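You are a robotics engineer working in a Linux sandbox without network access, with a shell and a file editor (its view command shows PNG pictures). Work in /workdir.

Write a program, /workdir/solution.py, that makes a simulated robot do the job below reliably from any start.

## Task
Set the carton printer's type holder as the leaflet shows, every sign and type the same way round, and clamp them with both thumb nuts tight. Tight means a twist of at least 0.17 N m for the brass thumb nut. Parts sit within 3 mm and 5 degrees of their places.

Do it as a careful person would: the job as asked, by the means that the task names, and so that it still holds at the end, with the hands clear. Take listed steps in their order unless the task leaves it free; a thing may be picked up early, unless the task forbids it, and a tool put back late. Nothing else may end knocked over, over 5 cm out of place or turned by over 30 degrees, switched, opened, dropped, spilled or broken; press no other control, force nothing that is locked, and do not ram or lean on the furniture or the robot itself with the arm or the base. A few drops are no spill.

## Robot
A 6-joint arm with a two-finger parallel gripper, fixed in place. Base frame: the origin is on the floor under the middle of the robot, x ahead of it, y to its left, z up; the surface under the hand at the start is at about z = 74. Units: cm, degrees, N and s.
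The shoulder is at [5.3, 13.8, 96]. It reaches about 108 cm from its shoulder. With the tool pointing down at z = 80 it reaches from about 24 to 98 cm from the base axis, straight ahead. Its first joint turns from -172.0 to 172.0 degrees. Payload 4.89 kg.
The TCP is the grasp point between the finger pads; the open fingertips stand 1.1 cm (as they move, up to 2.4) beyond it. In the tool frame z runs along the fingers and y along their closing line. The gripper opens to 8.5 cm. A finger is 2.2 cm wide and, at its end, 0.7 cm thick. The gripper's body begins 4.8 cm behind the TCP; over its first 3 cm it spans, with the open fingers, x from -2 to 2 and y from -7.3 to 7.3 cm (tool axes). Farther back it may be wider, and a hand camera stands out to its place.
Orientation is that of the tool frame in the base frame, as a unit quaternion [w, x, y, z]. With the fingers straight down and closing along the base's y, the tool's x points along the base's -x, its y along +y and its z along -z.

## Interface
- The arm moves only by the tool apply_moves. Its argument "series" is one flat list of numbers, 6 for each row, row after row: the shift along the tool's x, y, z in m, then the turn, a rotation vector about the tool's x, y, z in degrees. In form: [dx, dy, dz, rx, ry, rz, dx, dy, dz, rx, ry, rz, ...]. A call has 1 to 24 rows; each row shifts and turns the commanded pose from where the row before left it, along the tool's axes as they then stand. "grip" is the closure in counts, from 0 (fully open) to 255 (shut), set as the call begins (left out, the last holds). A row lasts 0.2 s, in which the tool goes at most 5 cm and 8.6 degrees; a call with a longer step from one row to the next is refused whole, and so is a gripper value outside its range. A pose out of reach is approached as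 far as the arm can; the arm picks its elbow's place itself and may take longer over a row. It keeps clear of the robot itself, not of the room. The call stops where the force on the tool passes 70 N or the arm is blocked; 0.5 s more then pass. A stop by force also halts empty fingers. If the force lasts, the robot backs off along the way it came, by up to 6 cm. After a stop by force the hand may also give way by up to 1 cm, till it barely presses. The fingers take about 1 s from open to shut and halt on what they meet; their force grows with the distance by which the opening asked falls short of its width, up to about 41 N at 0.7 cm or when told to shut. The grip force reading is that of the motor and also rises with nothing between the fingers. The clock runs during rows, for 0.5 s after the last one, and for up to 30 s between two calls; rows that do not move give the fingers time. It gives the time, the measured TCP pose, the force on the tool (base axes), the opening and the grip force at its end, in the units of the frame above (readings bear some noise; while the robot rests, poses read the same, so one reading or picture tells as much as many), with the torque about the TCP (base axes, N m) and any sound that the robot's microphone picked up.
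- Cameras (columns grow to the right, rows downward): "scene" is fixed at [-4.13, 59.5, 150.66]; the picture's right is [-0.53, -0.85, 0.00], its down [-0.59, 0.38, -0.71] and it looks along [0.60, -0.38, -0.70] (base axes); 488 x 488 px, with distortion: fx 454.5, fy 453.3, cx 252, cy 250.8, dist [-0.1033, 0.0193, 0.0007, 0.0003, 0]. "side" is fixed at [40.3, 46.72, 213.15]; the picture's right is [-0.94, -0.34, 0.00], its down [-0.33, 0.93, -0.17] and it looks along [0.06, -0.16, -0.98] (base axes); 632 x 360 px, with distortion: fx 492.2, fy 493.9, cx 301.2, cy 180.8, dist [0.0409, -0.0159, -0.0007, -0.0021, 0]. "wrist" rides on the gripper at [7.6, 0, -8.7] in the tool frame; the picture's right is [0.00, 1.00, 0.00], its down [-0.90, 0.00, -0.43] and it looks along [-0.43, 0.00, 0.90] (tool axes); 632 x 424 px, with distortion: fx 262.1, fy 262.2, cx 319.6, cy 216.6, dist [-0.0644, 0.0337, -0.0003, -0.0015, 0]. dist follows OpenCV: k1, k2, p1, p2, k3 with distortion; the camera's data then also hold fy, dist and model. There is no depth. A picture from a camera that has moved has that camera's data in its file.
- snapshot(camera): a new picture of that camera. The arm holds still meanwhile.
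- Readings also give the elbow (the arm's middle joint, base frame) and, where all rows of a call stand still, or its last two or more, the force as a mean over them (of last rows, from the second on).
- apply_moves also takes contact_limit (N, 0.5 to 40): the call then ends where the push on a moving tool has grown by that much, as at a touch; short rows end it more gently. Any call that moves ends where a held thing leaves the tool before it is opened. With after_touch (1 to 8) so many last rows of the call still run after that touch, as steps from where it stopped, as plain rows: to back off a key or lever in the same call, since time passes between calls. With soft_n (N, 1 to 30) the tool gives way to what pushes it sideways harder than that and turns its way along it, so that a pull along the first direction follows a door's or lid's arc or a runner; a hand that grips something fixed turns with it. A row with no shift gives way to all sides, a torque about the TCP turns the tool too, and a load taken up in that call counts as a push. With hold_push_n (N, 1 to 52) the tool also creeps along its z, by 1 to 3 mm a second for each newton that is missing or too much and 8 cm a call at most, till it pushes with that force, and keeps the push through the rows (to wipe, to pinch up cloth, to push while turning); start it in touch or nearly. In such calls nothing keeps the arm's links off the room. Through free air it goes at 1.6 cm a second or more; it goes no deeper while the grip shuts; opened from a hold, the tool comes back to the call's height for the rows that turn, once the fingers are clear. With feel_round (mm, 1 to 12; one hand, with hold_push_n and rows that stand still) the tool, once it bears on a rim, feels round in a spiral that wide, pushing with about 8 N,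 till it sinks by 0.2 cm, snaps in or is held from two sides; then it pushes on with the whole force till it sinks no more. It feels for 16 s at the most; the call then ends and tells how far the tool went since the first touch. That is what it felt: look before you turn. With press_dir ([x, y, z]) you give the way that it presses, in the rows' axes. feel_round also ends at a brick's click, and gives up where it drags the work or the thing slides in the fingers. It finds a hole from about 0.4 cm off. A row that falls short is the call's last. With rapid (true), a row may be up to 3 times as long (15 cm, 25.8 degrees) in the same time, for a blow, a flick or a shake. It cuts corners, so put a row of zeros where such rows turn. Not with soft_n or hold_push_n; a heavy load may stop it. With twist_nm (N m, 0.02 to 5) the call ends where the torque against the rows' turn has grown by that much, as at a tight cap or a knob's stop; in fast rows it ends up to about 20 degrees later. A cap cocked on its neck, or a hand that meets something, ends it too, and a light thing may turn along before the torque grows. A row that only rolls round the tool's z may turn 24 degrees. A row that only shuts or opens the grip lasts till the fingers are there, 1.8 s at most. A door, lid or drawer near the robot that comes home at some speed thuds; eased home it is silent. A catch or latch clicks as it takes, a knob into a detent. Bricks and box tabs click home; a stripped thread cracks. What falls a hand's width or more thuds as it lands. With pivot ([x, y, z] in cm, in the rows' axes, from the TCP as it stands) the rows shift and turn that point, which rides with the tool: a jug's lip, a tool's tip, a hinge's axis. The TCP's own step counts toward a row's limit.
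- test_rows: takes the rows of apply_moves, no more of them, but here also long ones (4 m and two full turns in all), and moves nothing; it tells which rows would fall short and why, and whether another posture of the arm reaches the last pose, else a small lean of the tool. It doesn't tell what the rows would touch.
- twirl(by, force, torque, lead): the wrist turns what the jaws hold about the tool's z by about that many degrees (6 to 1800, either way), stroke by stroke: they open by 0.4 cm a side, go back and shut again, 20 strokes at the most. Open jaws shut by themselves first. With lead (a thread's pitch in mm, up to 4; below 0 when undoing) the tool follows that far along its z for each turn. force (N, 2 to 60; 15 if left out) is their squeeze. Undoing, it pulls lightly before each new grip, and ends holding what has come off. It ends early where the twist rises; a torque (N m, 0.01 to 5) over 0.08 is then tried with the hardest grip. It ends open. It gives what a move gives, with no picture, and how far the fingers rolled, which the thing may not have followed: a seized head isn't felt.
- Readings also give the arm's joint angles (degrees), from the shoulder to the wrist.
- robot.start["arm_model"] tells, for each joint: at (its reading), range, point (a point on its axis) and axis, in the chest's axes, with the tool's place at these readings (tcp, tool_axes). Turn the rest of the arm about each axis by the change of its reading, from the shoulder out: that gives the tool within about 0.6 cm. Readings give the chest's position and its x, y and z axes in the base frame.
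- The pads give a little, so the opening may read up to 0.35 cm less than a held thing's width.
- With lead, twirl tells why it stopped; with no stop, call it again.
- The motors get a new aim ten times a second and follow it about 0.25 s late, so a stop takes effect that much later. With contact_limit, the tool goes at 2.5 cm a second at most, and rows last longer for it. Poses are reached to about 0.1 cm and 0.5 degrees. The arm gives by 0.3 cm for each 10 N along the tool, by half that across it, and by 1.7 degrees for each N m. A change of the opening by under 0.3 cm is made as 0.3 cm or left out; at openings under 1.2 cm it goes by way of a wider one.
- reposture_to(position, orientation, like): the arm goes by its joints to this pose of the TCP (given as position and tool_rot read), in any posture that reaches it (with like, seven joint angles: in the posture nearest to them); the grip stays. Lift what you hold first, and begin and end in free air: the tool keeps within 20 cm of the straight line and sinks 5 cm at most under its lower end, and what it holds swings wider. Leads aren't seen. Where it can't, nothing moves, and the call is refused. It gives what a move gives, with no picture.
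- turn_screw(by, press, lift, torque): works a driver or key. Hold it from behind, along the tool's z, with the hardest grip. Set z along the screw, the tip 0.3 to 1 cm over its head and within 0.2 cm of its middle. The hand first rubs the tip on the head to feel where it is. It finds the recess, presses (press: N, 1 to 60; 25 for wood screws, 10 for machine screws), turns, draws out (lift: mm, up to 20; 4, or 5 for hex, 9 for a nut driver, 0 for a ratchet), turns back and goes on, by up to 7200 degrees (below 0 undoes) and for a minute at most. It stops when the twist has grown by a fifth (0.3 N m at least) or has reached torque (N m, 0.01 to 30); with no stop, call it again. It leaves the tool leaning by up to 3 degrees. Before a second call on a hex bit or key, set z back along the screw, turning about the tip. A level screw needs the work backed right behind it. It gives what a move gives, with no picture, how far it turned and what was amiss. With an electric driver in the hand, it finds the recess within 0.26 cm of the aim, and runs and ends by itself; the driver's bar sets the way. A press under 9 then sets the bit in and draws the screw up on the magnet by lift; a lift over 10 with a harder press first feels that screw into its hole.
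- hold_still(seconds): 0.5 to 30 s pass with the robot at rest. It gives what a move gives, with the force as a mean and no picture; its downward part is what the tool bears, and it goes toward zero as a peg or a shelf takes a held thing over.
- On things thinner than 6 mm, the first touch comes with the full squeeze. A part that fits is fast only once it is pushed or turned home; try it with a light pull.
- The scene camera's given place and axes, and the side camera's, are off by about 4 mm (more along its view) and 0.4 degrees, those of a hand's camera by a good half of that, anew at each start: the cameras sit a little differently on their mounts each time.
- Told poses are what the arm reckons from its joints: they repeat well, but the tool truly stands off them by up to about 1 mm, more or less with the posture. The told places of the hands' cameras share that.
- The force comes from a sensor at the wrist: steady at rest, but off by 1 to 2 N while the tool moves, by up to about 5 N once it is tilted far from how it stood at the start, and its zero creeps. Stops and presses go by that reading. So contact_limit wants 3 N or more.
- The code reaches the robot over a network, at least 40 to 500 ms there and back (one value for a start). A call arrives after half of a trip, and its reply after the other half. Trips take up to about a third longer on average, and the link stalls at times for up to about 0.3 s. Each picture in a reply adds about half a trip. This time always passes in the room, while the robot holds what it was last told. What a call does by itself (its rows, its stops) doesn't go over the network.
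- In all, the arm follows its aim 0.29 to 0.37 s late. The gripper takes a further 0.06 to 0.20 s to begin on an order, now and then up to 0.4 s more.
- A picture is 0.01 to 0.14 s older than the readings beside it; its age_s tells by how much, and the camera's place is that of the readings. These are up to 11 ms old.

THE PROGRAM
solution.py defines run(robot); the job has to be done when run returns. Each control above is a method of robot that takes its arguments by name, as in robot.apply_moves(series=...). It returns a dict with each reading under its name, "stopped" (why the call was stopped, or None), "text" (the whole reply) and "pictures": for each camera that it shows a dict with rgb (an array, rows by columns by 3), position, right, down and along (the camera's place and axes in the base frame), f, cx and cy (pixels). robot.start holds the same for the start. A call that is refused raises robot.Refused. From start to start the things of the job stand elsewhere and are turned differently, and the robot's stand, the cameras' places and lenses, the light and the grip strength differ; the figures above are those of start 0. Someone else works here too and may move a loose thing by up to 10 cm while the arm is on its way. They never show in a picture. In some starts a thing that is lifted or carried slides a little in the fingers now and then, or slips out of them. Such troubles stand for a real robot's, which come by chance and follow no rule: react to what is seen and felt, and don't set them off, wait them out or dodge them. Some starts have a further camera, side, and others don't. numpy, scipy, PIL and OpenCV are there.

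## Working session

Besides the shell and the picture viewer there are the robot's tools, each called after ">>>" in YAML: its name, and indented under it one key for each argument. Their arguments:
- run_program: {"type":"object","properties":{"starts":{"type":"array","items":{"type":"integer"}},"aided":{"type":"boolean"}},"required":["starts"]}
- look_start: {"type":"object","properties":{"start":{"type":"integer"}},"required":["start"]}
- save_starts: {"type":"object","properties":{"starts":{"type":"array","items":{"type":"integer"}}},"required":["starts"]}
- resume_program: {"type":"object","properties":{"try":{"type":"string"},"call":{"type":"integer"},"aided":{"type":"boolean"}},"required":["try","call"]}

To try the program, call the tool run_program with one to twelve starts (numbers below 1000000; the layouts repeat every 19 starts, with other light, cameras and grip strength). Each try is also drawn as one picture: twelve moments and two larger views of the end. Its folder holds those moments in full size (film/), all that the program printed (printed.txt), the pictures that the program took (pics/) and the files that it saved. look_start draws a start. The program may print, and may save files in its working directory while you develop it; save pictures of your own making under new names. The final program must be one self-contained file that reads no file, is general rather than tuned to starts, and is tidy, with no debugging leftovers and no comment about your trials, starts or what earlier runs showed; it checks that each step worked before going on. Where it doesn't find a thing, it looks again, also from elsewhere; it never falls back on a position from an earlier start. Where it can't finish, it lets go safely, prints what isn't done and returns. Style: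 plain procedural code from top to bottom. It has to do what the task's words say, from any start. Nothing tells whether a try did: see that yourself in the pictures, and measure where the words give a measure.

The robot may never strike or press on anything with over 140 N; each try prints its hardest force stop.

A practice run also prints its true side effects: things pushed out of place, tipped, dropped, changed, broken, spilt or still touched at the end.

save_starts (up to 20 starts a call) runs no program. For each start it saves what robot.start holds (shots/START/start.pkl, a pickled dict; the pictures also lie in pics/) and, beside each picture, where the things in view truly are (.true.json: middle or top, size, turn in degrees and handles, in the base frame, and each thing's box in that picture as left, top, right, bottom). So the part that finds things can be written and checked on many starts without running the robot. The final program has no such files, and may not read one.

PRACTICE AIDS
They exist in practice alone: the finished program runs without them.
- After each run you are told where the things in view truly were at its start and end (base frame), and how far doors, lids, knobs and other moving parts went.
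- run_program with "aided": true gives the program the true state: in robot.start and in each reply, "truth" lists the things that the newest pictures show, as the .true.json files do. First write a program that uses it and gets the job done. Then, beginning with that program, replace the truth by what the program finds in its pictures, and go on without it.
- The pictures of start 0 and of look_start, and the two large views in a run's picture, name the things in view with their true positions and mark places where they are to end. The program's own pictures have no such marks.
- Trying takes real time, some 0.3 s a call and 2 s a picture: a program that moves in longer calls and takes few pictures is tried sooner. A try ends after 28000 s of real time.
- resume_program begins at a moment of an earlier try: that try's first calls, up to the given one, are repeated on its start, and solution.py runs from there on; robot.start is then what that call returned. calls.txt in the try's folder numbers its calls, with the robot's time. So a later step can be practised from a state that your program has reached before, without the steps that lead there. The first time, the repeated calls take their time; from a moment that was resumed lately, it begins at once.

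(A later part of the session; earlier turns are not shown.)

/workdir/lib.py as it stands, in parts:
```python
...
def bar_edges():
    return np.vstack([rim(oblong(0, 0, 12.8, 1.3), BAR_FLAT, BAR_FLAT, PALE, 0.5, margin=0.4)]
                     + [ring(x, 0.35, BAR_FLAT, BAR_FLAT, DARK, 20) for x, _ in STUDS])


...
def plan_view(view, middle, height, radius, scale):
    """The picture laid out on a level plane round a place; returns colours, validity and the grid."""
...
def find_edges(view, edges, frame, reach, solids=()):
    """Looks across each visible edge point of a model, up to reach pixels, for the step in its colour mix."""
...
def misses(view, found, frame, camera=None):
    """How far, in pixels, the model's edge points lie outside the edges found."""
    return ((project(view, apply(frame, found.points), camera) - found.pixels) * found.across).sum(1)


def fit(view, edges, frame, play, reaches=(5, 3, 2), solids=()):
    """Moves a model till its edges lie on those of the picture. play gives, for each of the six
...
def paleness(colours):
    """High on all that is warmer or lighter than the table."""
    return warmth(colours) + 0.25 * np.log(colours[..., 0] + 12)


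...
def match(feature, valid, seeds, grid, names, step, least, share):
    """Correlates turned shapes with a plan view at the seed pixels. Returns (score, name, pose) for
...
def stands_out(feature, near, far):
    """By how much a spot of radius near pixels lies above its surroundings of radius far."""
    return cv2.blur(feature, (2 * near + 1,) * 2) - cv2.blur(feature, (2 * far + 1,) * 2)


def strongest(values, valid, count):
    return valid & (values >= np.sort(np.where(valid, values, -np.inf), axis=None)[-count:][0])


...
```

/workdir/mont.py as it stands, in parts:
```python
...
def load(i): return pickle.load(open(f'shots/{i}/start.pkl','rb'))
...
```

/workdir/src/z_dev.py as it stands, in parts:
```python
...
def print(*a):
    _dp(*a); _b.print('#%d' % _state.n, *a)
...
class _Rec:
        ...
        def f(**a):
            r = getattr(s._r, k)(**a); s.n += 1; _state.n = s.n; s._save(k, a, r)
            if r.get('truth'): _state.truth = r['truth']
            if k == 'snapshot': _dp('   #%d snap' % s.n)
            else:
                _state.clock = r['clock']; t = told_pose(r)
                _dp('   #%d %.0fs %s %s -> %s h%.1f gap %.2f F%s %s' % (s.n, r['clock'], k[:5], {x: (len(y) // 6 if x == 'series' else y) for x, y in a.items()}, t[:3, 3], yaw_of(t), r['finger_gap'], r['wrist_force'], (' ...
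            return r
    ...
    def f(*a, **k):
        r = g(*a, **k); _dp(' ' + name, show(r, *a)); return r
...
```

View /workdir/a0.png

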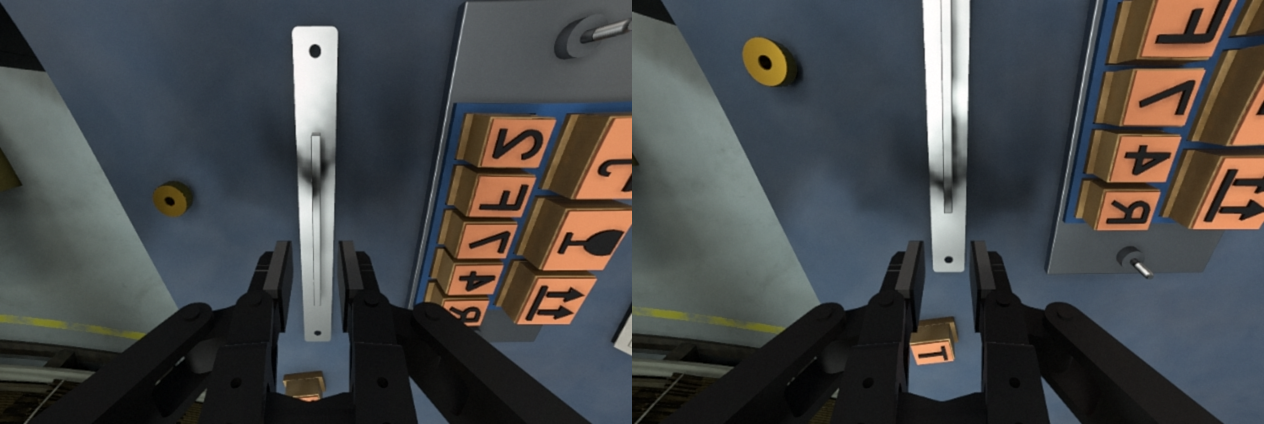

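```bash
cd /workdir; cat > b2.py <<'E'
import pickle,numpy as np,lib as S
np.set_printoptions(suppress=True,precision=2,linewidth=200)
D=pickle.load(open('bars.pkl','rb')); out=[]
for d in D:
    v=d['view']; u=v.rgb; v.rgb=u.astype(np.float32); c=np.array(d['t']['centre']); high=d['tool'][2,3]>95
    mid,rad=(d['tool'][:2,3],36) if high else (c[:2],14) if d['gap']<2.5 else (d['tool'][:2,3],16)
    colours,valid,grid=S.plan_view(v,mid,74.8,rad,2.5); f=S.paleness(colours)
    ridge=S.strongest(S.stands_out(f,2,6),valid,2500); rows=[]
    for sc,_,fr in S.match(f,valid,ridge,grid,['bar'],2,0.6,0.5)[:7]:
        fr,sh=S.fit(v,S.bar_edges(),fr,(0.4,0.4,0,0,0,2),(6,3,2))
        fo=S.find_edges(v,S.bar_edges(),fr,2); ok=np.abs(S.misses(v,fo,fr))<1.5
        rows.append((sc,sh,np.linalg.norm(fr[:2,3]-c[:2]),(fo.mixes[ok]==S.DARK).sum(),(fo.tried==S.DARK).sum(),(fo.mixes[ok]==S.PALE).sum()/max(1,(fo.tried==S.PALE).sum())))
    out.append((d['run'],d['n'],d['tool'][2,3],d['gap'],np.array(rows).reshape(-1,6))); v.rgb=u
pickle.dump(out,open('b2.pkl','wb'))
E
cat > b3.py <<'E'
import pickle,numpy as np,collections
np.set_printoptions(suppress=True,precision=2,linewidth=200)
O=pickle.load(open('b2.pkl','rb'))
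def pol(name,f):
    C=collections.Counter()
    for run,n,z,g,r in O:
        k='high' if z>95 else 'hover' if 83<z<85 else 'other'; x=f(r)
        C[k,'none' if x is None else 'ok' if x[2]<1.0 else 'WRONG']+=1
    print(name,sorted(C.items()))
def first(r,least,share,k): 
    r=r[r[:,0]>least][:k]; r=r[r[:,1]>share]; return r[0] if len(r) else None
def best(r,least,share,k):
    r=r[r[:,0]>least][:k]; r=r[r[:,1]>share]; return r[r[:,1].argmax()] if len(r) else None
pol('now',lambda r:first(r,.75,.4,3))
for least in (.75,.65):
  for share in (.4,.5,.6):
    for k in (3,6): pol(f'best {least} {share} {k}',lambda r:best(r,least,share,k))
w=np.vstack([r[r[:,2]>1] for *_,r in O]); print('wrong',w[np.argsort(-w[:,1])][:12])
E
export OMP_NUM_THREADS=1; python b2.py; python b3.py
```

```text
now [(('high', 'none'), 19), (('high', 'ok'), 74), (('hover', 'WRONG'), 15), (('hover', 'none'), 4), (('hover', 'ok'), 62), (('other', 'WRONG'), 13), (('other', 'none'), 66), (('other', 'ok'), 46)]
best 0.75 0.4 3 [(('high', 'WRONG'), 4), (('high', 'none'), 19), (('high', 'ok'), 70), (('hover', 'WRONG'), 7), (('hover', 'none'), 4), (('hover', 'ok'), 70), (('other', 'WRONG'), 10), (('other', 'none'), 66), (('other', 'ok'), 49)]
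best 0.75 0.4 6 [(('high', 'WRONG'), 4), (('high', 'none'), 19), (('high', 'ok'), 70), (('hover', 'WRONG'), 10), (('hover', 'none'), 2), (('hover', 'ok'), 69), (('other', 'WRONG'), 22), (('other', 'none'), 53), (('other', 'ok'), 50)]
best 0.75 0.5 3 [(('high', 'WRONG'), 4), (('high', 'none'), 19), (('high', 'ok'), 70), (('hover', 'WRONG'), 4), (('hover', 'none'), 13), (('hover', 'ok'), 64), (('other', 'WRONG'), 3), (('other', 'none'), 75), (('other', 'ok'), 47)]
best 0.75 0.5 6 [(('high', 'WRONG'), 4), (('high', 'none'), 19), (('high', 'ok'), 70), (('hover', 'WRONG'), 5), (('hover', 'none'), 13), (('hover', 'ok'), 63), (('other', 'WRONG'), 6), (('other', 'none'), 71), (('other', 'ok'), 48)]
best 0.75 0.6 3 [(('high', 'WRONG'), 4), (('high', 'none'), 23), (('high', 'ok'), 66), (('hover', 'WRONG'), 1), (('hover', 'none'), 30), (('hover', 'ok'), 50), (('other', 'WRONG'), 1), (('other', 'none'), 78), (('other', 'ok'), 46)]
best 0.75 0.6 6 [(('high', 'WRONG'), 4), (('high', 'none'), 23), (('high', 'ok'), 66), (('hover', 'WRONG'), 2), (('hover', 'none'), 29), (('hover', 'ok'), 50), (('other', 'WRONG'), 1), (('other', 'none'), 77), (('other', 'ok'), 47)]
best 0.65 0.4 3 [(('high', 'WRONG'), 6), (('high', 'none'), 16), (('high', 'ok'), 71), (('hover', 'WRONG'), 8), (('hover', 'none'), 3), (('hover', 'ok'), 70), (('other', 'WRONG'), 11), (('other', 'none'), 65), (('other', 'ok'), 49)]
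best 0.65 0.4 6 [(('high', 'WRONG'), 7), (('high', 'none'), 15), (('high', 'ok'), 71), (('hover', 'WRONG'), 11), (('hover', 'none'), 1), (('hover', 'ok'), 69), (('other', 'WRONG'), 22), (('other', 'none'), 50), (('other', 'ok'), 53)]
best 0.65 0.5 3 [(('high', 'WRONG'), 6), (('high', 'none'), 16), (('high', 'ok'), 71), (('hover', 'WRONG'), 5), (('hover', 'none'), 12), (('hover', 'ok'), 64), (('other', 'WRONG'), 3), (('other', 'none'), 75), (('other', 'ok'), 47)]
best 0.65 0.5 6 [(('high', 'WRONG'), 6), (('high', 'none'), 16), (('high', 'ok'), 71), (('hover', 'WRONG'), 6), (('hover', 'none'), 12), (('hover', 'ok'), 63), (('other', 'WRONG'), 6), (('other', 'none'), 68), (('other', 'ok'), 51)]
best 0.65 0.6 3 [(('high', 'WRONG'), 5), (('high', 'none'), 21), (('high', 'ok'), 67), (('hover', 'WRONG'), 1), (('hover', 'none'), 30), (('hover', 'ok'), 50), (('other', 'WRONG'), 1), (('other', 'none'), 78), (('other', 'ok'), 46)]
best 0.65 0.6 6 [(('high', 'WRONG'), 5), (('high', 'none'), 21), (('high', 'ok'), 67), (('hover', 'WRONG'), 2), (('hover', 'none'), 29), (('hover', 'ok'), 50), (('other', 'none'), 75), (('other', 'ok'), 50)]
wrong [[ 0.65  1.   49.72 20.   20.    0.04]
 [ 0.69  1.   10.27 20.   20.    0.49]
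 [ 0.91  1.    5.02 20.   20.    0.86]
 [ 0.9   1.    4.99 20.   20.    0.94]
 [ 0.64  0.95 54.29 20.   20.    0.  ]
 [ 0.65  0.95  5.73 18.   20.    0.85]
 [ 0.64  0.95  8.61 19.   20.    0.67]
 [ 0.77  0.9  43.12 18.   20.    0.5 ]
 [ 0.67  0.9   8.56 19.   20.    0.65]
 [ 0.65  0.9  43.94 18.   20.    0.31]
 [ 0.83  0.85  4.43 20.   20.    0.84]
 [ 0.72  0.85 39.96 18.   20.    0.69]]
```

```bash
cd /workdir; cat > b4.py <<'E'
import pickle,numpy as np
np.set_printoptions(suppress=True,precision=2,linewidth=200)
O=pickle.load(open('b2.pkl','rb'))
for run,n,z,g,r in O:
    if 83<z<85:
        ok=r[r[:,2]<1]; w=r[(r[:,2]>=1)&(r[:,0]>0.7)]; w=w[np.argsort(-w[:,1])]
        print(run,n,'g%.1f'%g,'rank',list(np.flatnonzero(r[:,2]<1))[:1] and int(np.flatnonzero(r[:,2]<1)[0]),ok[:1].ravel(),w[:1].ravel())
E
python b4.py
```

```text
016_start11 110 g5.2 rank 0 [ 0.97  1.    0.27 20.   20.    1.  ] [ 0.92  0.    3.17  0.   20.    0.93]
016_start11 200 g2.2 rank 1 [ 0.85  0.53  0.39 23.   40.    0.96] [ 0.9   0.35 10.31  7.   20.    0.94]
016_start12 207 g2.2 rank 1 [ 0.87  0.55  0.4  25.   40.    0.96] [ 0.87  0.45 10.3   9.   20.    0.94]
016_start13 84 g5.3 rank 0 [ 0.94  1.    0.35 20.   20.    1.  ] [ 0.77  0.25  7.78  6.   20.    0.8 ]
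016_start13 200 g2.2 rank 0 [ 0.92  0.53  0.21 26.   40.    0.96] [ 0.84  0.45  5.37  7.   20.    0.91]
016_start18 224 g2.2 rank 0 [ 0.9   1.    0.12 40.   40.    1.  ] [ 0.79  0.7   5.09 13.   20.    0.95]
016_start18 226 g2.2 rank 0 [ 0.88  1.    0.1  20.   20.    1.  ] [ 0.81  0.75  4.39 16.   20.    0.93]
016_start18 228 g2.2 rank 1 [ 0.89  1.    0.13 40.   40.    1.  ] [ 0.9   0.6   9.47 11.   20.    0.97]
016_start7 213 g2.2 rank 0 [ 0.9   0.5   0.36 20.   40.    0.94] [ 0.87  0.45  9.34 11.   20.    0.91]
016_start9 119 g5.2 rank 0 [ 0.89  0.8   0.25 40.   40.    1.  ] [ 0.72  0.35  8.05 12.   20.    0.92]
016_start9 224 g2.2 rank 0 [ 0.96  1.    0.2  20.   20.    1.  ] [ 0.88  0.    2.56  0.   20.    0.93]
016_start9 226 g2.2 rank 0 [ 0.92  0.62  0.29 33.   40.    0.96] [ 0.9   0.4   7.06  8.   20.    0.95]
019_start21 104 g4.4 rank 2 [0.81 0.67 0.14 8.   8.   1.  ] [ 0.78  0.5   5.66 10.   20.    0.95]
019_start21 216 g2.2 rank 0 [ 0.92  1.    0.15 40.   40.    1.  ] [ 0.81  0.35  6.38  6.   20.    0.88]
019_start24 102 g4.4 rank [] [] [ 0.91  0.6   4.92 15.   20.    0.97]
019_start24 209 g2.2 rank 0 [ 0.89  1.    0.51 40.   40.    1.  ] [ 0.88  0.45  9.63  9.   20.    0.96]
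019_start24 211 g2.2 rank 0 [ 0.9   1.    0.47 20.   20.    1.  ] [ 0.7   0.17  8.22  3.   40.    0.63]
019_start24 213 g2.2 rank 0 [ 0.89  0.95  0.55 40.   40.    1.  ] [ 0.86  0.5   9.9   9.   20.    0.92]
019_start27 118 g5.2 rank 0 [ 0.94  1.    0.36 20.   20.    1.  ] [ 0.86  0.25 11.55  6.   20.    0.71]
019_start27 248 g2.2 rank 0 [ 0.97  0.5   0.05 20.   40.    1.  ] [ 0.91  0.4   6.58  9.   20.    0.95]
019_start29 100 g4.5 rank [] [] [ 0.8   0.45  4.86 10.   20.    0.93]
019_start29 198 g2.2 rank 0 [ 0.92  0.5   0.22 20.   40.    0.94] [ 0.83  0.3   8.63  6.   20.    0.94]
019_start33 99 g4.4 rank 0 [ 0.96  1.    0.27 20.   20.    1.  ] [ 0.72  0.35  8.23  8.   20.    0.79]
019_start33 203 g2.2 rank 0 [ 0.88  0.5   0.05 20.   40.    0.95] [ 0.79  0.4   9.14  8.   20.    0.86]
021_start10 228 g6.0 rank [] [] [ 0.77  0.4   1.62  7.   20.    0.82]
021_start10 309 g5.2 rank 0 [ 0.94  0.95  0.22 40.   40.    1.  ] [ 0.78  0.3   7.86  7.   20.    0.82]
021_start10 469 g2.2 rank 0 [ 0.94  1.    0.39 40.   40.    1.  ] [ 0.86  0.4   4.31  8.   20.    0.94]
021_start10 500 g2.2 rank 0 [ 0.92  1.    0.37 40.   40.    1.  ] [ 0.84  0.4   6.79  8.   20.    0.93]
021_start14 405 g2.2 rank 0 [ 0.89  0.75  0.55 40.   40.    1.  ] [ 0.85  0.55  8.42 13.   20.    0.93]
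021_start14 426 g2.2 rank 0 [ 0.93  0.8   0.49 40.   40.    1.  ] [ 0.87  0.65  4.3  13.   20.    0.91]
021_start15 359 g2.2 rank 0 [ 0.9   0.53  0.47 22.   40.    0.96] [ 0.84  0.75  4.94 15.   20.    0.95]
021_start16 154 g5.2 rank [] [] [ 0.72  0.    3.09  0.   40.    0.77]
021_start16 342 g2.2 rank 0 [ 0.88  0.5   0.25 20.   40.    0.98] [ 0.86  0.45  9.58 10.   20.    0.92]
021_start16 363 g2.2 rank 1 [ 0.87  0.5   0.25 20.   40.    1.  ] [ 0.87  0.45  9.57 10.   20.    0.94]
021_start17 389 g2.2 rank 1 [ 0.87  1.    0.37 40.   40.    1.  ] [ 0.91  0.4   9.38 10.   20.    0.97]
021_start17 391 g2.2 rank 0 [ 0.85  1.    0.4  20.   20.    1.  ] [ 0.81  0.    3.12  0.   20.    0.93]
021_start17 393 g2.2 rank 1 [ 0.87  1.    0.38 40.   40.    1.  ] [ 0.91  0.55  9.35 11.   20.    0.97]
021_start17 395 g2.2 rank 0 [ 0.85  1.    0.4  20.   20.    1.  ] [ 0.81  0.    3.12  0.   20.    0.93]
021_start17 397 g2.2 rank 1 [ 0.87  1.    0.37 40.   40.    1.  ] [ 0.91  0.45  9.42 10.   20.    0.97]
021_start17 559 g2.2 rank 0 [ 0.95  1.    0.32 40.   40.    1.  ] [ 0.85  0.7   4.72 14.   20.    0.93]
021_start25 91 g6.0 rank 0 [ 0.9   1.    0.27 40.   40.    1.  ] [ 0.85  0.35  6.83  8.   20.    0.78]
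021_start25 376 g2.2 rank 0 [ 0.93  0.88  0.19 40.   40.    1.  ] [ 0.85  0.55  3.85 11.   20.    0.9 ]
021_start25 417 g2.2 rank 0 [ 0.94  0.93  0.16 40.   40.    1.  ] [ 0.87  0.45  7.94 10.   20.    0.95]
022_start2 106 g4.4 rank 1 [0.87 0.   0.98 0.   0.   1.  ] [ 0.86  0.5   6.35 10.   20.    0.95]
022_start2 228 g2.2 rank 0 [ 0.95  0.6   0.15 32.   40.    1.  ] [ 0.81  0.4   9.75  7.   20.    0.86]
022_start33 217 g2.2 rank 0 [ 0.87  0.5   0.05 20.   40.    0.96] [ 0.82  0.7   4.44 15.   20.    0.88]
022_start40 110 g4.5 rank 1 [0.86 0.   0.97 0.   0.   1.  ] [ 0.74  0.7   4.78 12.   20.    0.95]
022_start40 240 g2.2 rank 0 [ 0.96  1.    0.04 40.   40.    1.  ] [ 0.83  0.45  3.99  9.   20.    0.9 ]
022_start40 261 g2.2 rank 0 [ 0.91  1.    0.11 40.   40.    1.  ] [ 0.87  0.65  8.13 14.   20.    0.96]
022_start41 121 g4.5 rank [] [] [ 0.88  0.5   7.9  11.   20.    0.93]
022_start41 220 g2.2 rank 0 [ 0.88  0.7   0.26 38.   40.    1.  ] [ 0.85  0.4   9.65  8.   20.    0.91]
022_start42 104 g4.5 rank 0 [ 0.9   1.    0.46 20.   20.    1.  ] [ 0.79  0.1   2.72  2.   20.    0.84]
022_start42 207 g2.2 rank 0 [ 0.93  0.6   0.31 28.   40.    0.96] [ 0.85  0.4   8.74  8.   20.    0.94]
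022_start43 113 g4.5 rank [] [] [ 0.88  0.5   7.28 13.   20.    0.95]
022_start43 218 g2.2 rank 0 [ 0.88  1.    0.34 40.   40.    1.  ] [ 0.87  0.75  9.13 17.   20.    0.94]
022_start43 220 g2.2 rank 0 [ 0.91  1.    0.31 20.   20.    1.  ] [ 0.73  0.6   4.71 14.   20.    0.93]
022_start43 222 g2.2 rank 1 [ 0.86  0.9   0.31 40.   40.    1.  ] [ 0.87  0.8   9.12 19.   20.    0.94]
023_start44 44 g6.0 rank 0 [ 0.89  0.6   0.09 26.   40.    0.96] [ 0.82  0.35  7.84  8.   20.    0.76]
023_start44 305 g2.2 rank 0 [ 0.95  0.55  0.05 26.   40.    0.96] [ 0.79  0.4   9.34  8.   20.    0.86]
023_start45 60 g5.2 rank 1 [ 0.88  1.    0.69 20.   20.    1.  ] [ 0.89  0.45  5.25  9.   20.    0.95]
023_start45 279 g2.2 rank 0 [ 0.9   0.5   0.43 20.   40.    0.98] [ 0.86  0.55  9.32 12.   20.    0.91]
023_start46 108 g5.2 rank 1 [ 0.97  1.    0.25 20.   20.    1.  ] [ 0.9   0.35  9.55  9.   20.    0.84]
023_start46 276 g2.2 rank 0 [ 0.93  1.    0.27 40.   40.    1.  ] [ 0.84  0.5   4.01 10.   20.    0.9 ]
024_start15 229 g2.2 rank 0 [ 0.9   0.53  0.24 23.   40.    1.  ] [ 0.87  0.45 10.37  6.   20.    0.94]
024_start15 251 g2.2 rank 0 [ 0.95  0.53  0.39 22.   40.    0.96] [ 0.88  0.4   6.75  5.   20.    0.95]
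024_start15 331 g2.2 rank 0 [ 0.97  0.53  0.27 24.   40.    1.  ] [ 0.8   0.4   5.67  8.   20.    0.89]
024_start17 206 g2.2 rank 1 [ 0.88  1.    0.37 40.   40.    1.  ] [ 0.9   0.45  9.46 11.   20.    0.97]
024_start17 228 g2.2 rank 1 [ 0.88  1.    0.31 40.   40.    1.  ] [ 0.91  0.75  8.9  17.   20.    0.94]
024_start17 231 g1.4 rank 0 [ 0.84  1.    0.38 20.   20.    0.93] [ 0.74  0.23  6.78  6.   33.    0.82]
024_start17 234 g2.2 rank 1 [ 0.88  1.    0.31 40.   40.    1.  ] [ 0.9   0.45  8.83  9.   20.    0.93]
024_start17 237 g1.4 rank 0 [ 0.84  1.    0.36 20.   20.    0.93] [ 0.74  0.2   7.19  6.   40.    0.82]
024_start17 240 g2.2 rank 1 [ 0.88  1.    0.33 40.   40.    1.  ] [ 0.91  0.4   8.89 12.   20.    0.97]
024_start17 288 g2.2 rank 0 [ 0.9   1.    0.29 40.   40.    1.  ] [ 0.83  0.6   3.97 12.   20.    0.91]
024_start17 290 g2.2 rank 0 [ 0.89  1.    0.36 20.   20.    1.  ] [ 0.75  0.6   6.52 21.   35.    0.74]
024_start47 102 g4.5 rank [] [] [ 0.88  0.45  4.85  9.   20.    0.95]
024_start47 220 g2.2 rank 0 [ 0.9   0.57  0.42 26.   40.    0.96] [ 0.85  0.55  4.03  6.   20.    0.9 ]
024_start47 242 g2.2 rank 0 [ 0.88  0.6   0.37 26.   40.    0.96] [ 0.84  0.45  8.89 10.   20.    0.91]
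024_start47 290 g2.2 rank 0 [ 0.91  0.57  0.37 26.   40.    0.96] [ 0.81  0.55  8.77 12.   20.    0.89]
024_start48 202 g2.2 rank 0 [ 0.88  1.    0.24 40.   40.    1.  ] [ 0.82  0.45 13.41  7.   20.    0.82]
024_start48 244 g2.1 rank 0 [ 0.95  1.    0.28 40.   40.    1.  ] [ 0.85  0.4   7.62  8.   20.    0.95]
024_start48 291 g2.2 rank 0 [ 0.97  1.    0.35 40.   40.    1.  ] [ 0.85  0.5   3.82 10.   20.    0.91]
```

```bash
cd /workdir && cat src/d_spot.py && cat b2.py b3.py b4.py
```

```text
# ---------------------------------------------------------------- spotting things

def warmth(colours):
    """Below zero on the blue table, far below on the holder's frame, high on rubber, wood and brass."""
    return (colours[..., 0] - colours[..., 2]) / (colours[..., 0] + colours[..., 2] + 12)


def paleness(colours):
    """High on all that is warmer or lighter than the table."""
    return warmth(colours) + 0.25 * np.log(colours[..., 0] + 12)


def orangeness(colours):
    return np.clip((colours[..., 0] - colours[..., 1]) / (colours[..., 1] + 60), 0.0, 0.3)


def shape_of(name):
    """How a thing looks from above: (polygon, value) layers, of which the first is the whole patch."""
    if name in PIECES:
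        x, y = half_body(name)
        return [(oblong(0, 0, x - 0.2, y - 0.2), 1.0)] + [(polygon, 0.0) for polygon in SIGNS[name]]
    return {
        "block": [(oblong(0, 0, 3.0, 2.8), 0.0), (oblong(0, 0, 2.3, 2.1), 1.0), (oblong(0, 0, 1.2, 1.5), 0.6)],
        "type": [(oblong(0, 0, 2.0, 2.4), 0.0), (oblong(0, 0, 1.3, 1.7), 1.0), (oblong(0, 0, 0.6, 1.1), 0.7)],
        "holder": [(oblong(0, 0, 15, 8.3), 0.0), (oblong(0, 0, *PLATE), 0.4), (oblong(0, 0, 8.4, 6.4), -1.0)]
        + [(pocket, 0.4) for pocket in pocket_outlines()],
        "bar": [(oblong(0, 0, 14, 2.3), 0.0), (oblong(0, 0, 12.8, 1.35), 1.0)],
        "nut": [(arc(0, 0, radius, radius, 0, 360), value) for radius, value in ((2.3, 0.0), (1.35, 1.0), (0.3, 0.5))],
        "leaflet": [(oblong(0, 0, 24, 2.5), 0.0), (oblong(0, 1.25, 21, 1.25), 1.0)],
    }[name]


@lru_cache(None)
def patterns(names, step, scale):
    """The named shapes at every turn: their labels, and their pixel values and masks as matrices."""
    radius = max(np.linalg.norm(shape_of(name)[0][0], axis=1).max() for name in names)
    labels = [(name, yaw) for name in names for yaw in range(0, 360, step)]
    values = np.array([paint(shape_of(name), radius, scale, yaw).ravel() for name, yaw in labels])
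    masks = np.array([paint([(shape_of(name)[0][0], 1.0)], radius, scale, yaw).ravel() > 0.9 for name, yaw in labels])
    return labels, values * masks, masks.astype(np.float32)


def match(feature, valid, seeds, grid, names, step, least, share):
    """Correlates turned shapes with a plan view at the seed pixels. Returns (score, name, pose) for
    scores over least, best first and no two on one spot; share is how much of a shape has to be in view."""
    labels, values, masks = patterns(tuple(names), step, round(1 / (grid[0, 1, 0] - grid[0, 0, 0]), 2))
    side = round(np.sqrt(values.shape[1]))
    windows, holes = (np.lib.stride_tricks.sliding_window_view(np.pad(layer.astype(np.float32), side // 2), (side, side))
                      for layer in ((feature - feature.mean()) * valid, valid))
    spots, hits = np.argwhere(seeds & valid), []
    for first in range(0, len(spots), 400):
        rows, columns = spots[first:first + 400].T
        patch, seen = (layer[rows, columns].reshape(len(rows), -1) for layer in (windows, holes))
        count = seen @ masks.T + 1e-3
        total, wanted = patch @ masks.T, seen @ values.T
        spread = (patch ** 2 @ masks.T - total ** 2 / count) * (seen @ (values ** 2).T - wanted ** 2 / count)
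        scores = (patch @ values.T - total * wanted / count) / np.sqrt(np.maximum(spread, 1e-3))
        scores *= count > share * masks.sum(1)
        hits += zip(scores.max(1), scores.argmax(1), grid[rows, columns])
    found = []
    for score, index, place in sorted(hits, key=lambda hit: -hit[0]):
        if score > least and all(np.hypot(*(place - other[:3, 3])[:2]) > 2.3 for _, _, other in found):
            found.append((score, labels[index][0], pose((*place[:2], TABLE), labels[index][1])))
    return found


def stands_out(feature, near, far):
    """By how much a spot of radius near pixels lies above its surroundings of radius far."""
    return cv2.blur(feature, (2 * near + 1,) * 2) - cv2.blur(feature, (2 * far + 1,) * 2)


def strongest(values, valid, count):
    return valid & (values >= np.sort(np.where(valid, values, -np.inf), axis=None)[-count:][0])


def spot_holder(view, middle, radius):
    colours, valid, grid = plan_view(view, middle, TABLE + FRAME_TOP, radius, 2.0)
    feature = warmth(colours)
    near_frame = strongest(-stands_out(feature, 1, 7), valid, 1500)
    return [frame for _, _, frame in match(feature, valid, near_frame, grid, ["holder"], 3, 0.55, 0.5)]


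def spot_leaflet(view, holder):
    """Sightings of the leaflet's lower edge, behind the holder; y points to its back."""
    colours, valid, grid = plan_view(view, apply(holder, (0, 16, 0)), TABLE, 45, 1.5)
    place = local(holder, grid)
    seeds = (np.abs(place[..., 0]) < 22) & (np.abs(place[..., 1] - 18) < 12)
    return [frame for _, _, frame in match(paleness(colours), valid, seeds, grid, ["leaflet"], 2, 0.8, 0.7)
            if abs(wrap(yaw_of(frame) - yaw_of(holder))) < 50]


def spot_pieces(view, middle, radius, base):
    """The pieces that stand at about the height base, by name."""
    colours, valid, grid = plan_view(view, middle, base + PIECE_TOP - 0.15, radius, 4.0)
    feature = orangeness(colours)
    seeds = cv2.blur((feature > 0.07).astype(np.float32), (11, 11)) > 0.45
    found = []
    for _, _, rough in match(feature, valid, seeds, grid, ["block", "type"], 10, 0.6, 0.8):
        colours, seen, close = plan_view(view, rough[:2, 3], base + PIECE_TOP - 0.08, 3.6, 10.0)
        near = np.linalg.norm(close[..., :2] - rough[:2, 3], axis=-1) < 0.55
        for score, name, frame in match(np.log(colours[..., 0] + 30), seen, near, close, PIECES, 4, 0.66, 0.9)[:1]:
            frame, share = fit(view, piece_edges(name), at_height(frame, base), (0.3, 0.3, 0, 0, 0, 4), (3, 2))
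            if share > 0.6:
                found.append((score * share, name, frame))
    return {name: frame for _, name, frame in sorted(found, key=lambda sighting: sighting[0])}


def spot_bar(view, middle, radius):
    colours, valid, grid = plan_view(view, middle, TABLE + BAR_FLAT, radius, 2.5)
    feature = paleness(colours)
    ridge = strongest(stands_out(feature, 2, 6), valid, 2500)
    for _, _, frame in match(feature, valid, ridge, grid, ["bar"], 2, 0.75, 0.5)[:3]:
        frame, share = fit(view, bar_edges(), frame, (0.4, 0.4, 0, 0, 0, 2), (6, 3, 2))
        if share > 0.4:
            return {"bar": frame}
    return {}


def spot_nuts(view, middle, radius):
    colours, valid, grid = plan_view(view, middle, TABLE + 1.0, radius, 6.0)
    feature = paleness(colours)
    fits = [fit(view, nut_edges(False), frame, (0.3, 0.3, 0, 0, 0, 0), (4, 2))
            for _, _, frame in match(feature, valid, stands_out(feature, 5, 13) > 0.15, grid, ["nut"], 360, 0.78, 0.85)]
    return [frame for frame, share in fits if share > 0.6]


import pickle,numpy as np,lib as S
np.set_printoptions(suppress=True,precision=2,linewidth=200)
D=pickle.load(open('bars.pkl','rb')); out=[]
for d in D:
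    v=d['view']; u=v.rgb; v.rgb=u.astype(np.float32); c=np.array(d['t']['centre']); high=d['tool'][2,3]>95
    mid,rad=(d['tool'][:2,3],36) if high else (c[:2],14) if d['gap']<2.5 else (d['tool'][:2,3],16)
    colours,valid,grid=S.plan_view(v,mid,74.8,rad,2.5); f=S.paleness(colours)
    ridge=S.strongest(S.stands_out(f,2,6),valid,2500); rows=[]
    for sc,_,fr in S.match(f,valid,ridge,grid,['bar'],2,0.6,0.5)[:7]:
        fr,sh=S.fit(v,S.bar_edges(),fr,(0.4,0.4,0,0,0,2),(6,3,2))
        fo=S.find_edges(v,S.bar_edges(),fr,2); ok=np.abs(S.misses(v,fo,fr))<1.5
        rows.append((sc,sh,np.linalg.norm(fr[:2,3]-c[:2]),(fo.mixes[ok]==S.DARK).sum(),(fo.tried==S.DARK).sum(),(fo.mixes[ok]==S.PALE).sum()/max(1,(fo.tried==S.PALE).sum())))
    out.append((d['run'],d['n'],d['tool'][2,3],d['gap'],np.array(rows).reshape(-1,6))); v.rgb=u
pickle.dump(out,open('b2.pkl','wb'))
import pickle,numpy as np,collections
np.set_printoptions(suppress=True,precision=2,linewidth=200)
O=pickle.load(open('b2.pkl','rb'))
def pol(name,f):
    C=collections.Counter()
    for run,n,z,g,r in O:
        k='high' if z>95 else 'hover' if 83<z<85 else 'other'; x=f(r)
        C[k,'none' if x is None else 'ok' if x[2]<1.0 else 'WRONG']+=1
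    print(name,sorted(C.items()))
def first(r,least,share,k): 
    r=r[r[:,0]>least][:k]; r=r[r[:,1]>share]; return r[0] if len(r) else None
def best(r,least,share,k):
    r=r[r[:,0]>least][:k]; r=r[r[:,1]>share]; return r[r[:,1].argmax()] if len(r) else None
pol('now',lambda r:first(r,.75,.4,3))
for least in (.75,.65):
  for share in (.4,.5,.6):
    for k in (3,6): pol(f'best {least} {share} {k}',lambda r:best(r,least,share,k))
w=np.vstack([r[r[:,2]>1] for *_,r in O]); print('wrong',w[np.argsort(-w[:,1])][:12])
import pickle,numpy as np
np.set_printoptions(suppress=True,precision=2,linewidth=200)
O=pickle.load(open('b2.pkl','rb'))
for run,n,z,g,r in O:
    if 83<z<85:
        ok=r[r[:,2]<1]; w=r[(r[:,2]>=1)&(r[:,0]>0.7)]; w=w[np.argsort(-w[:,1])]
        print(run,n,'g%.1f'%g,'rank',list(np.flatnonzero(r[:,2]<1))[:1] and int(np.flatnonzero(r[:,2]<1)[0]),ok[:1].ravel(),w[:1].ravel())
```

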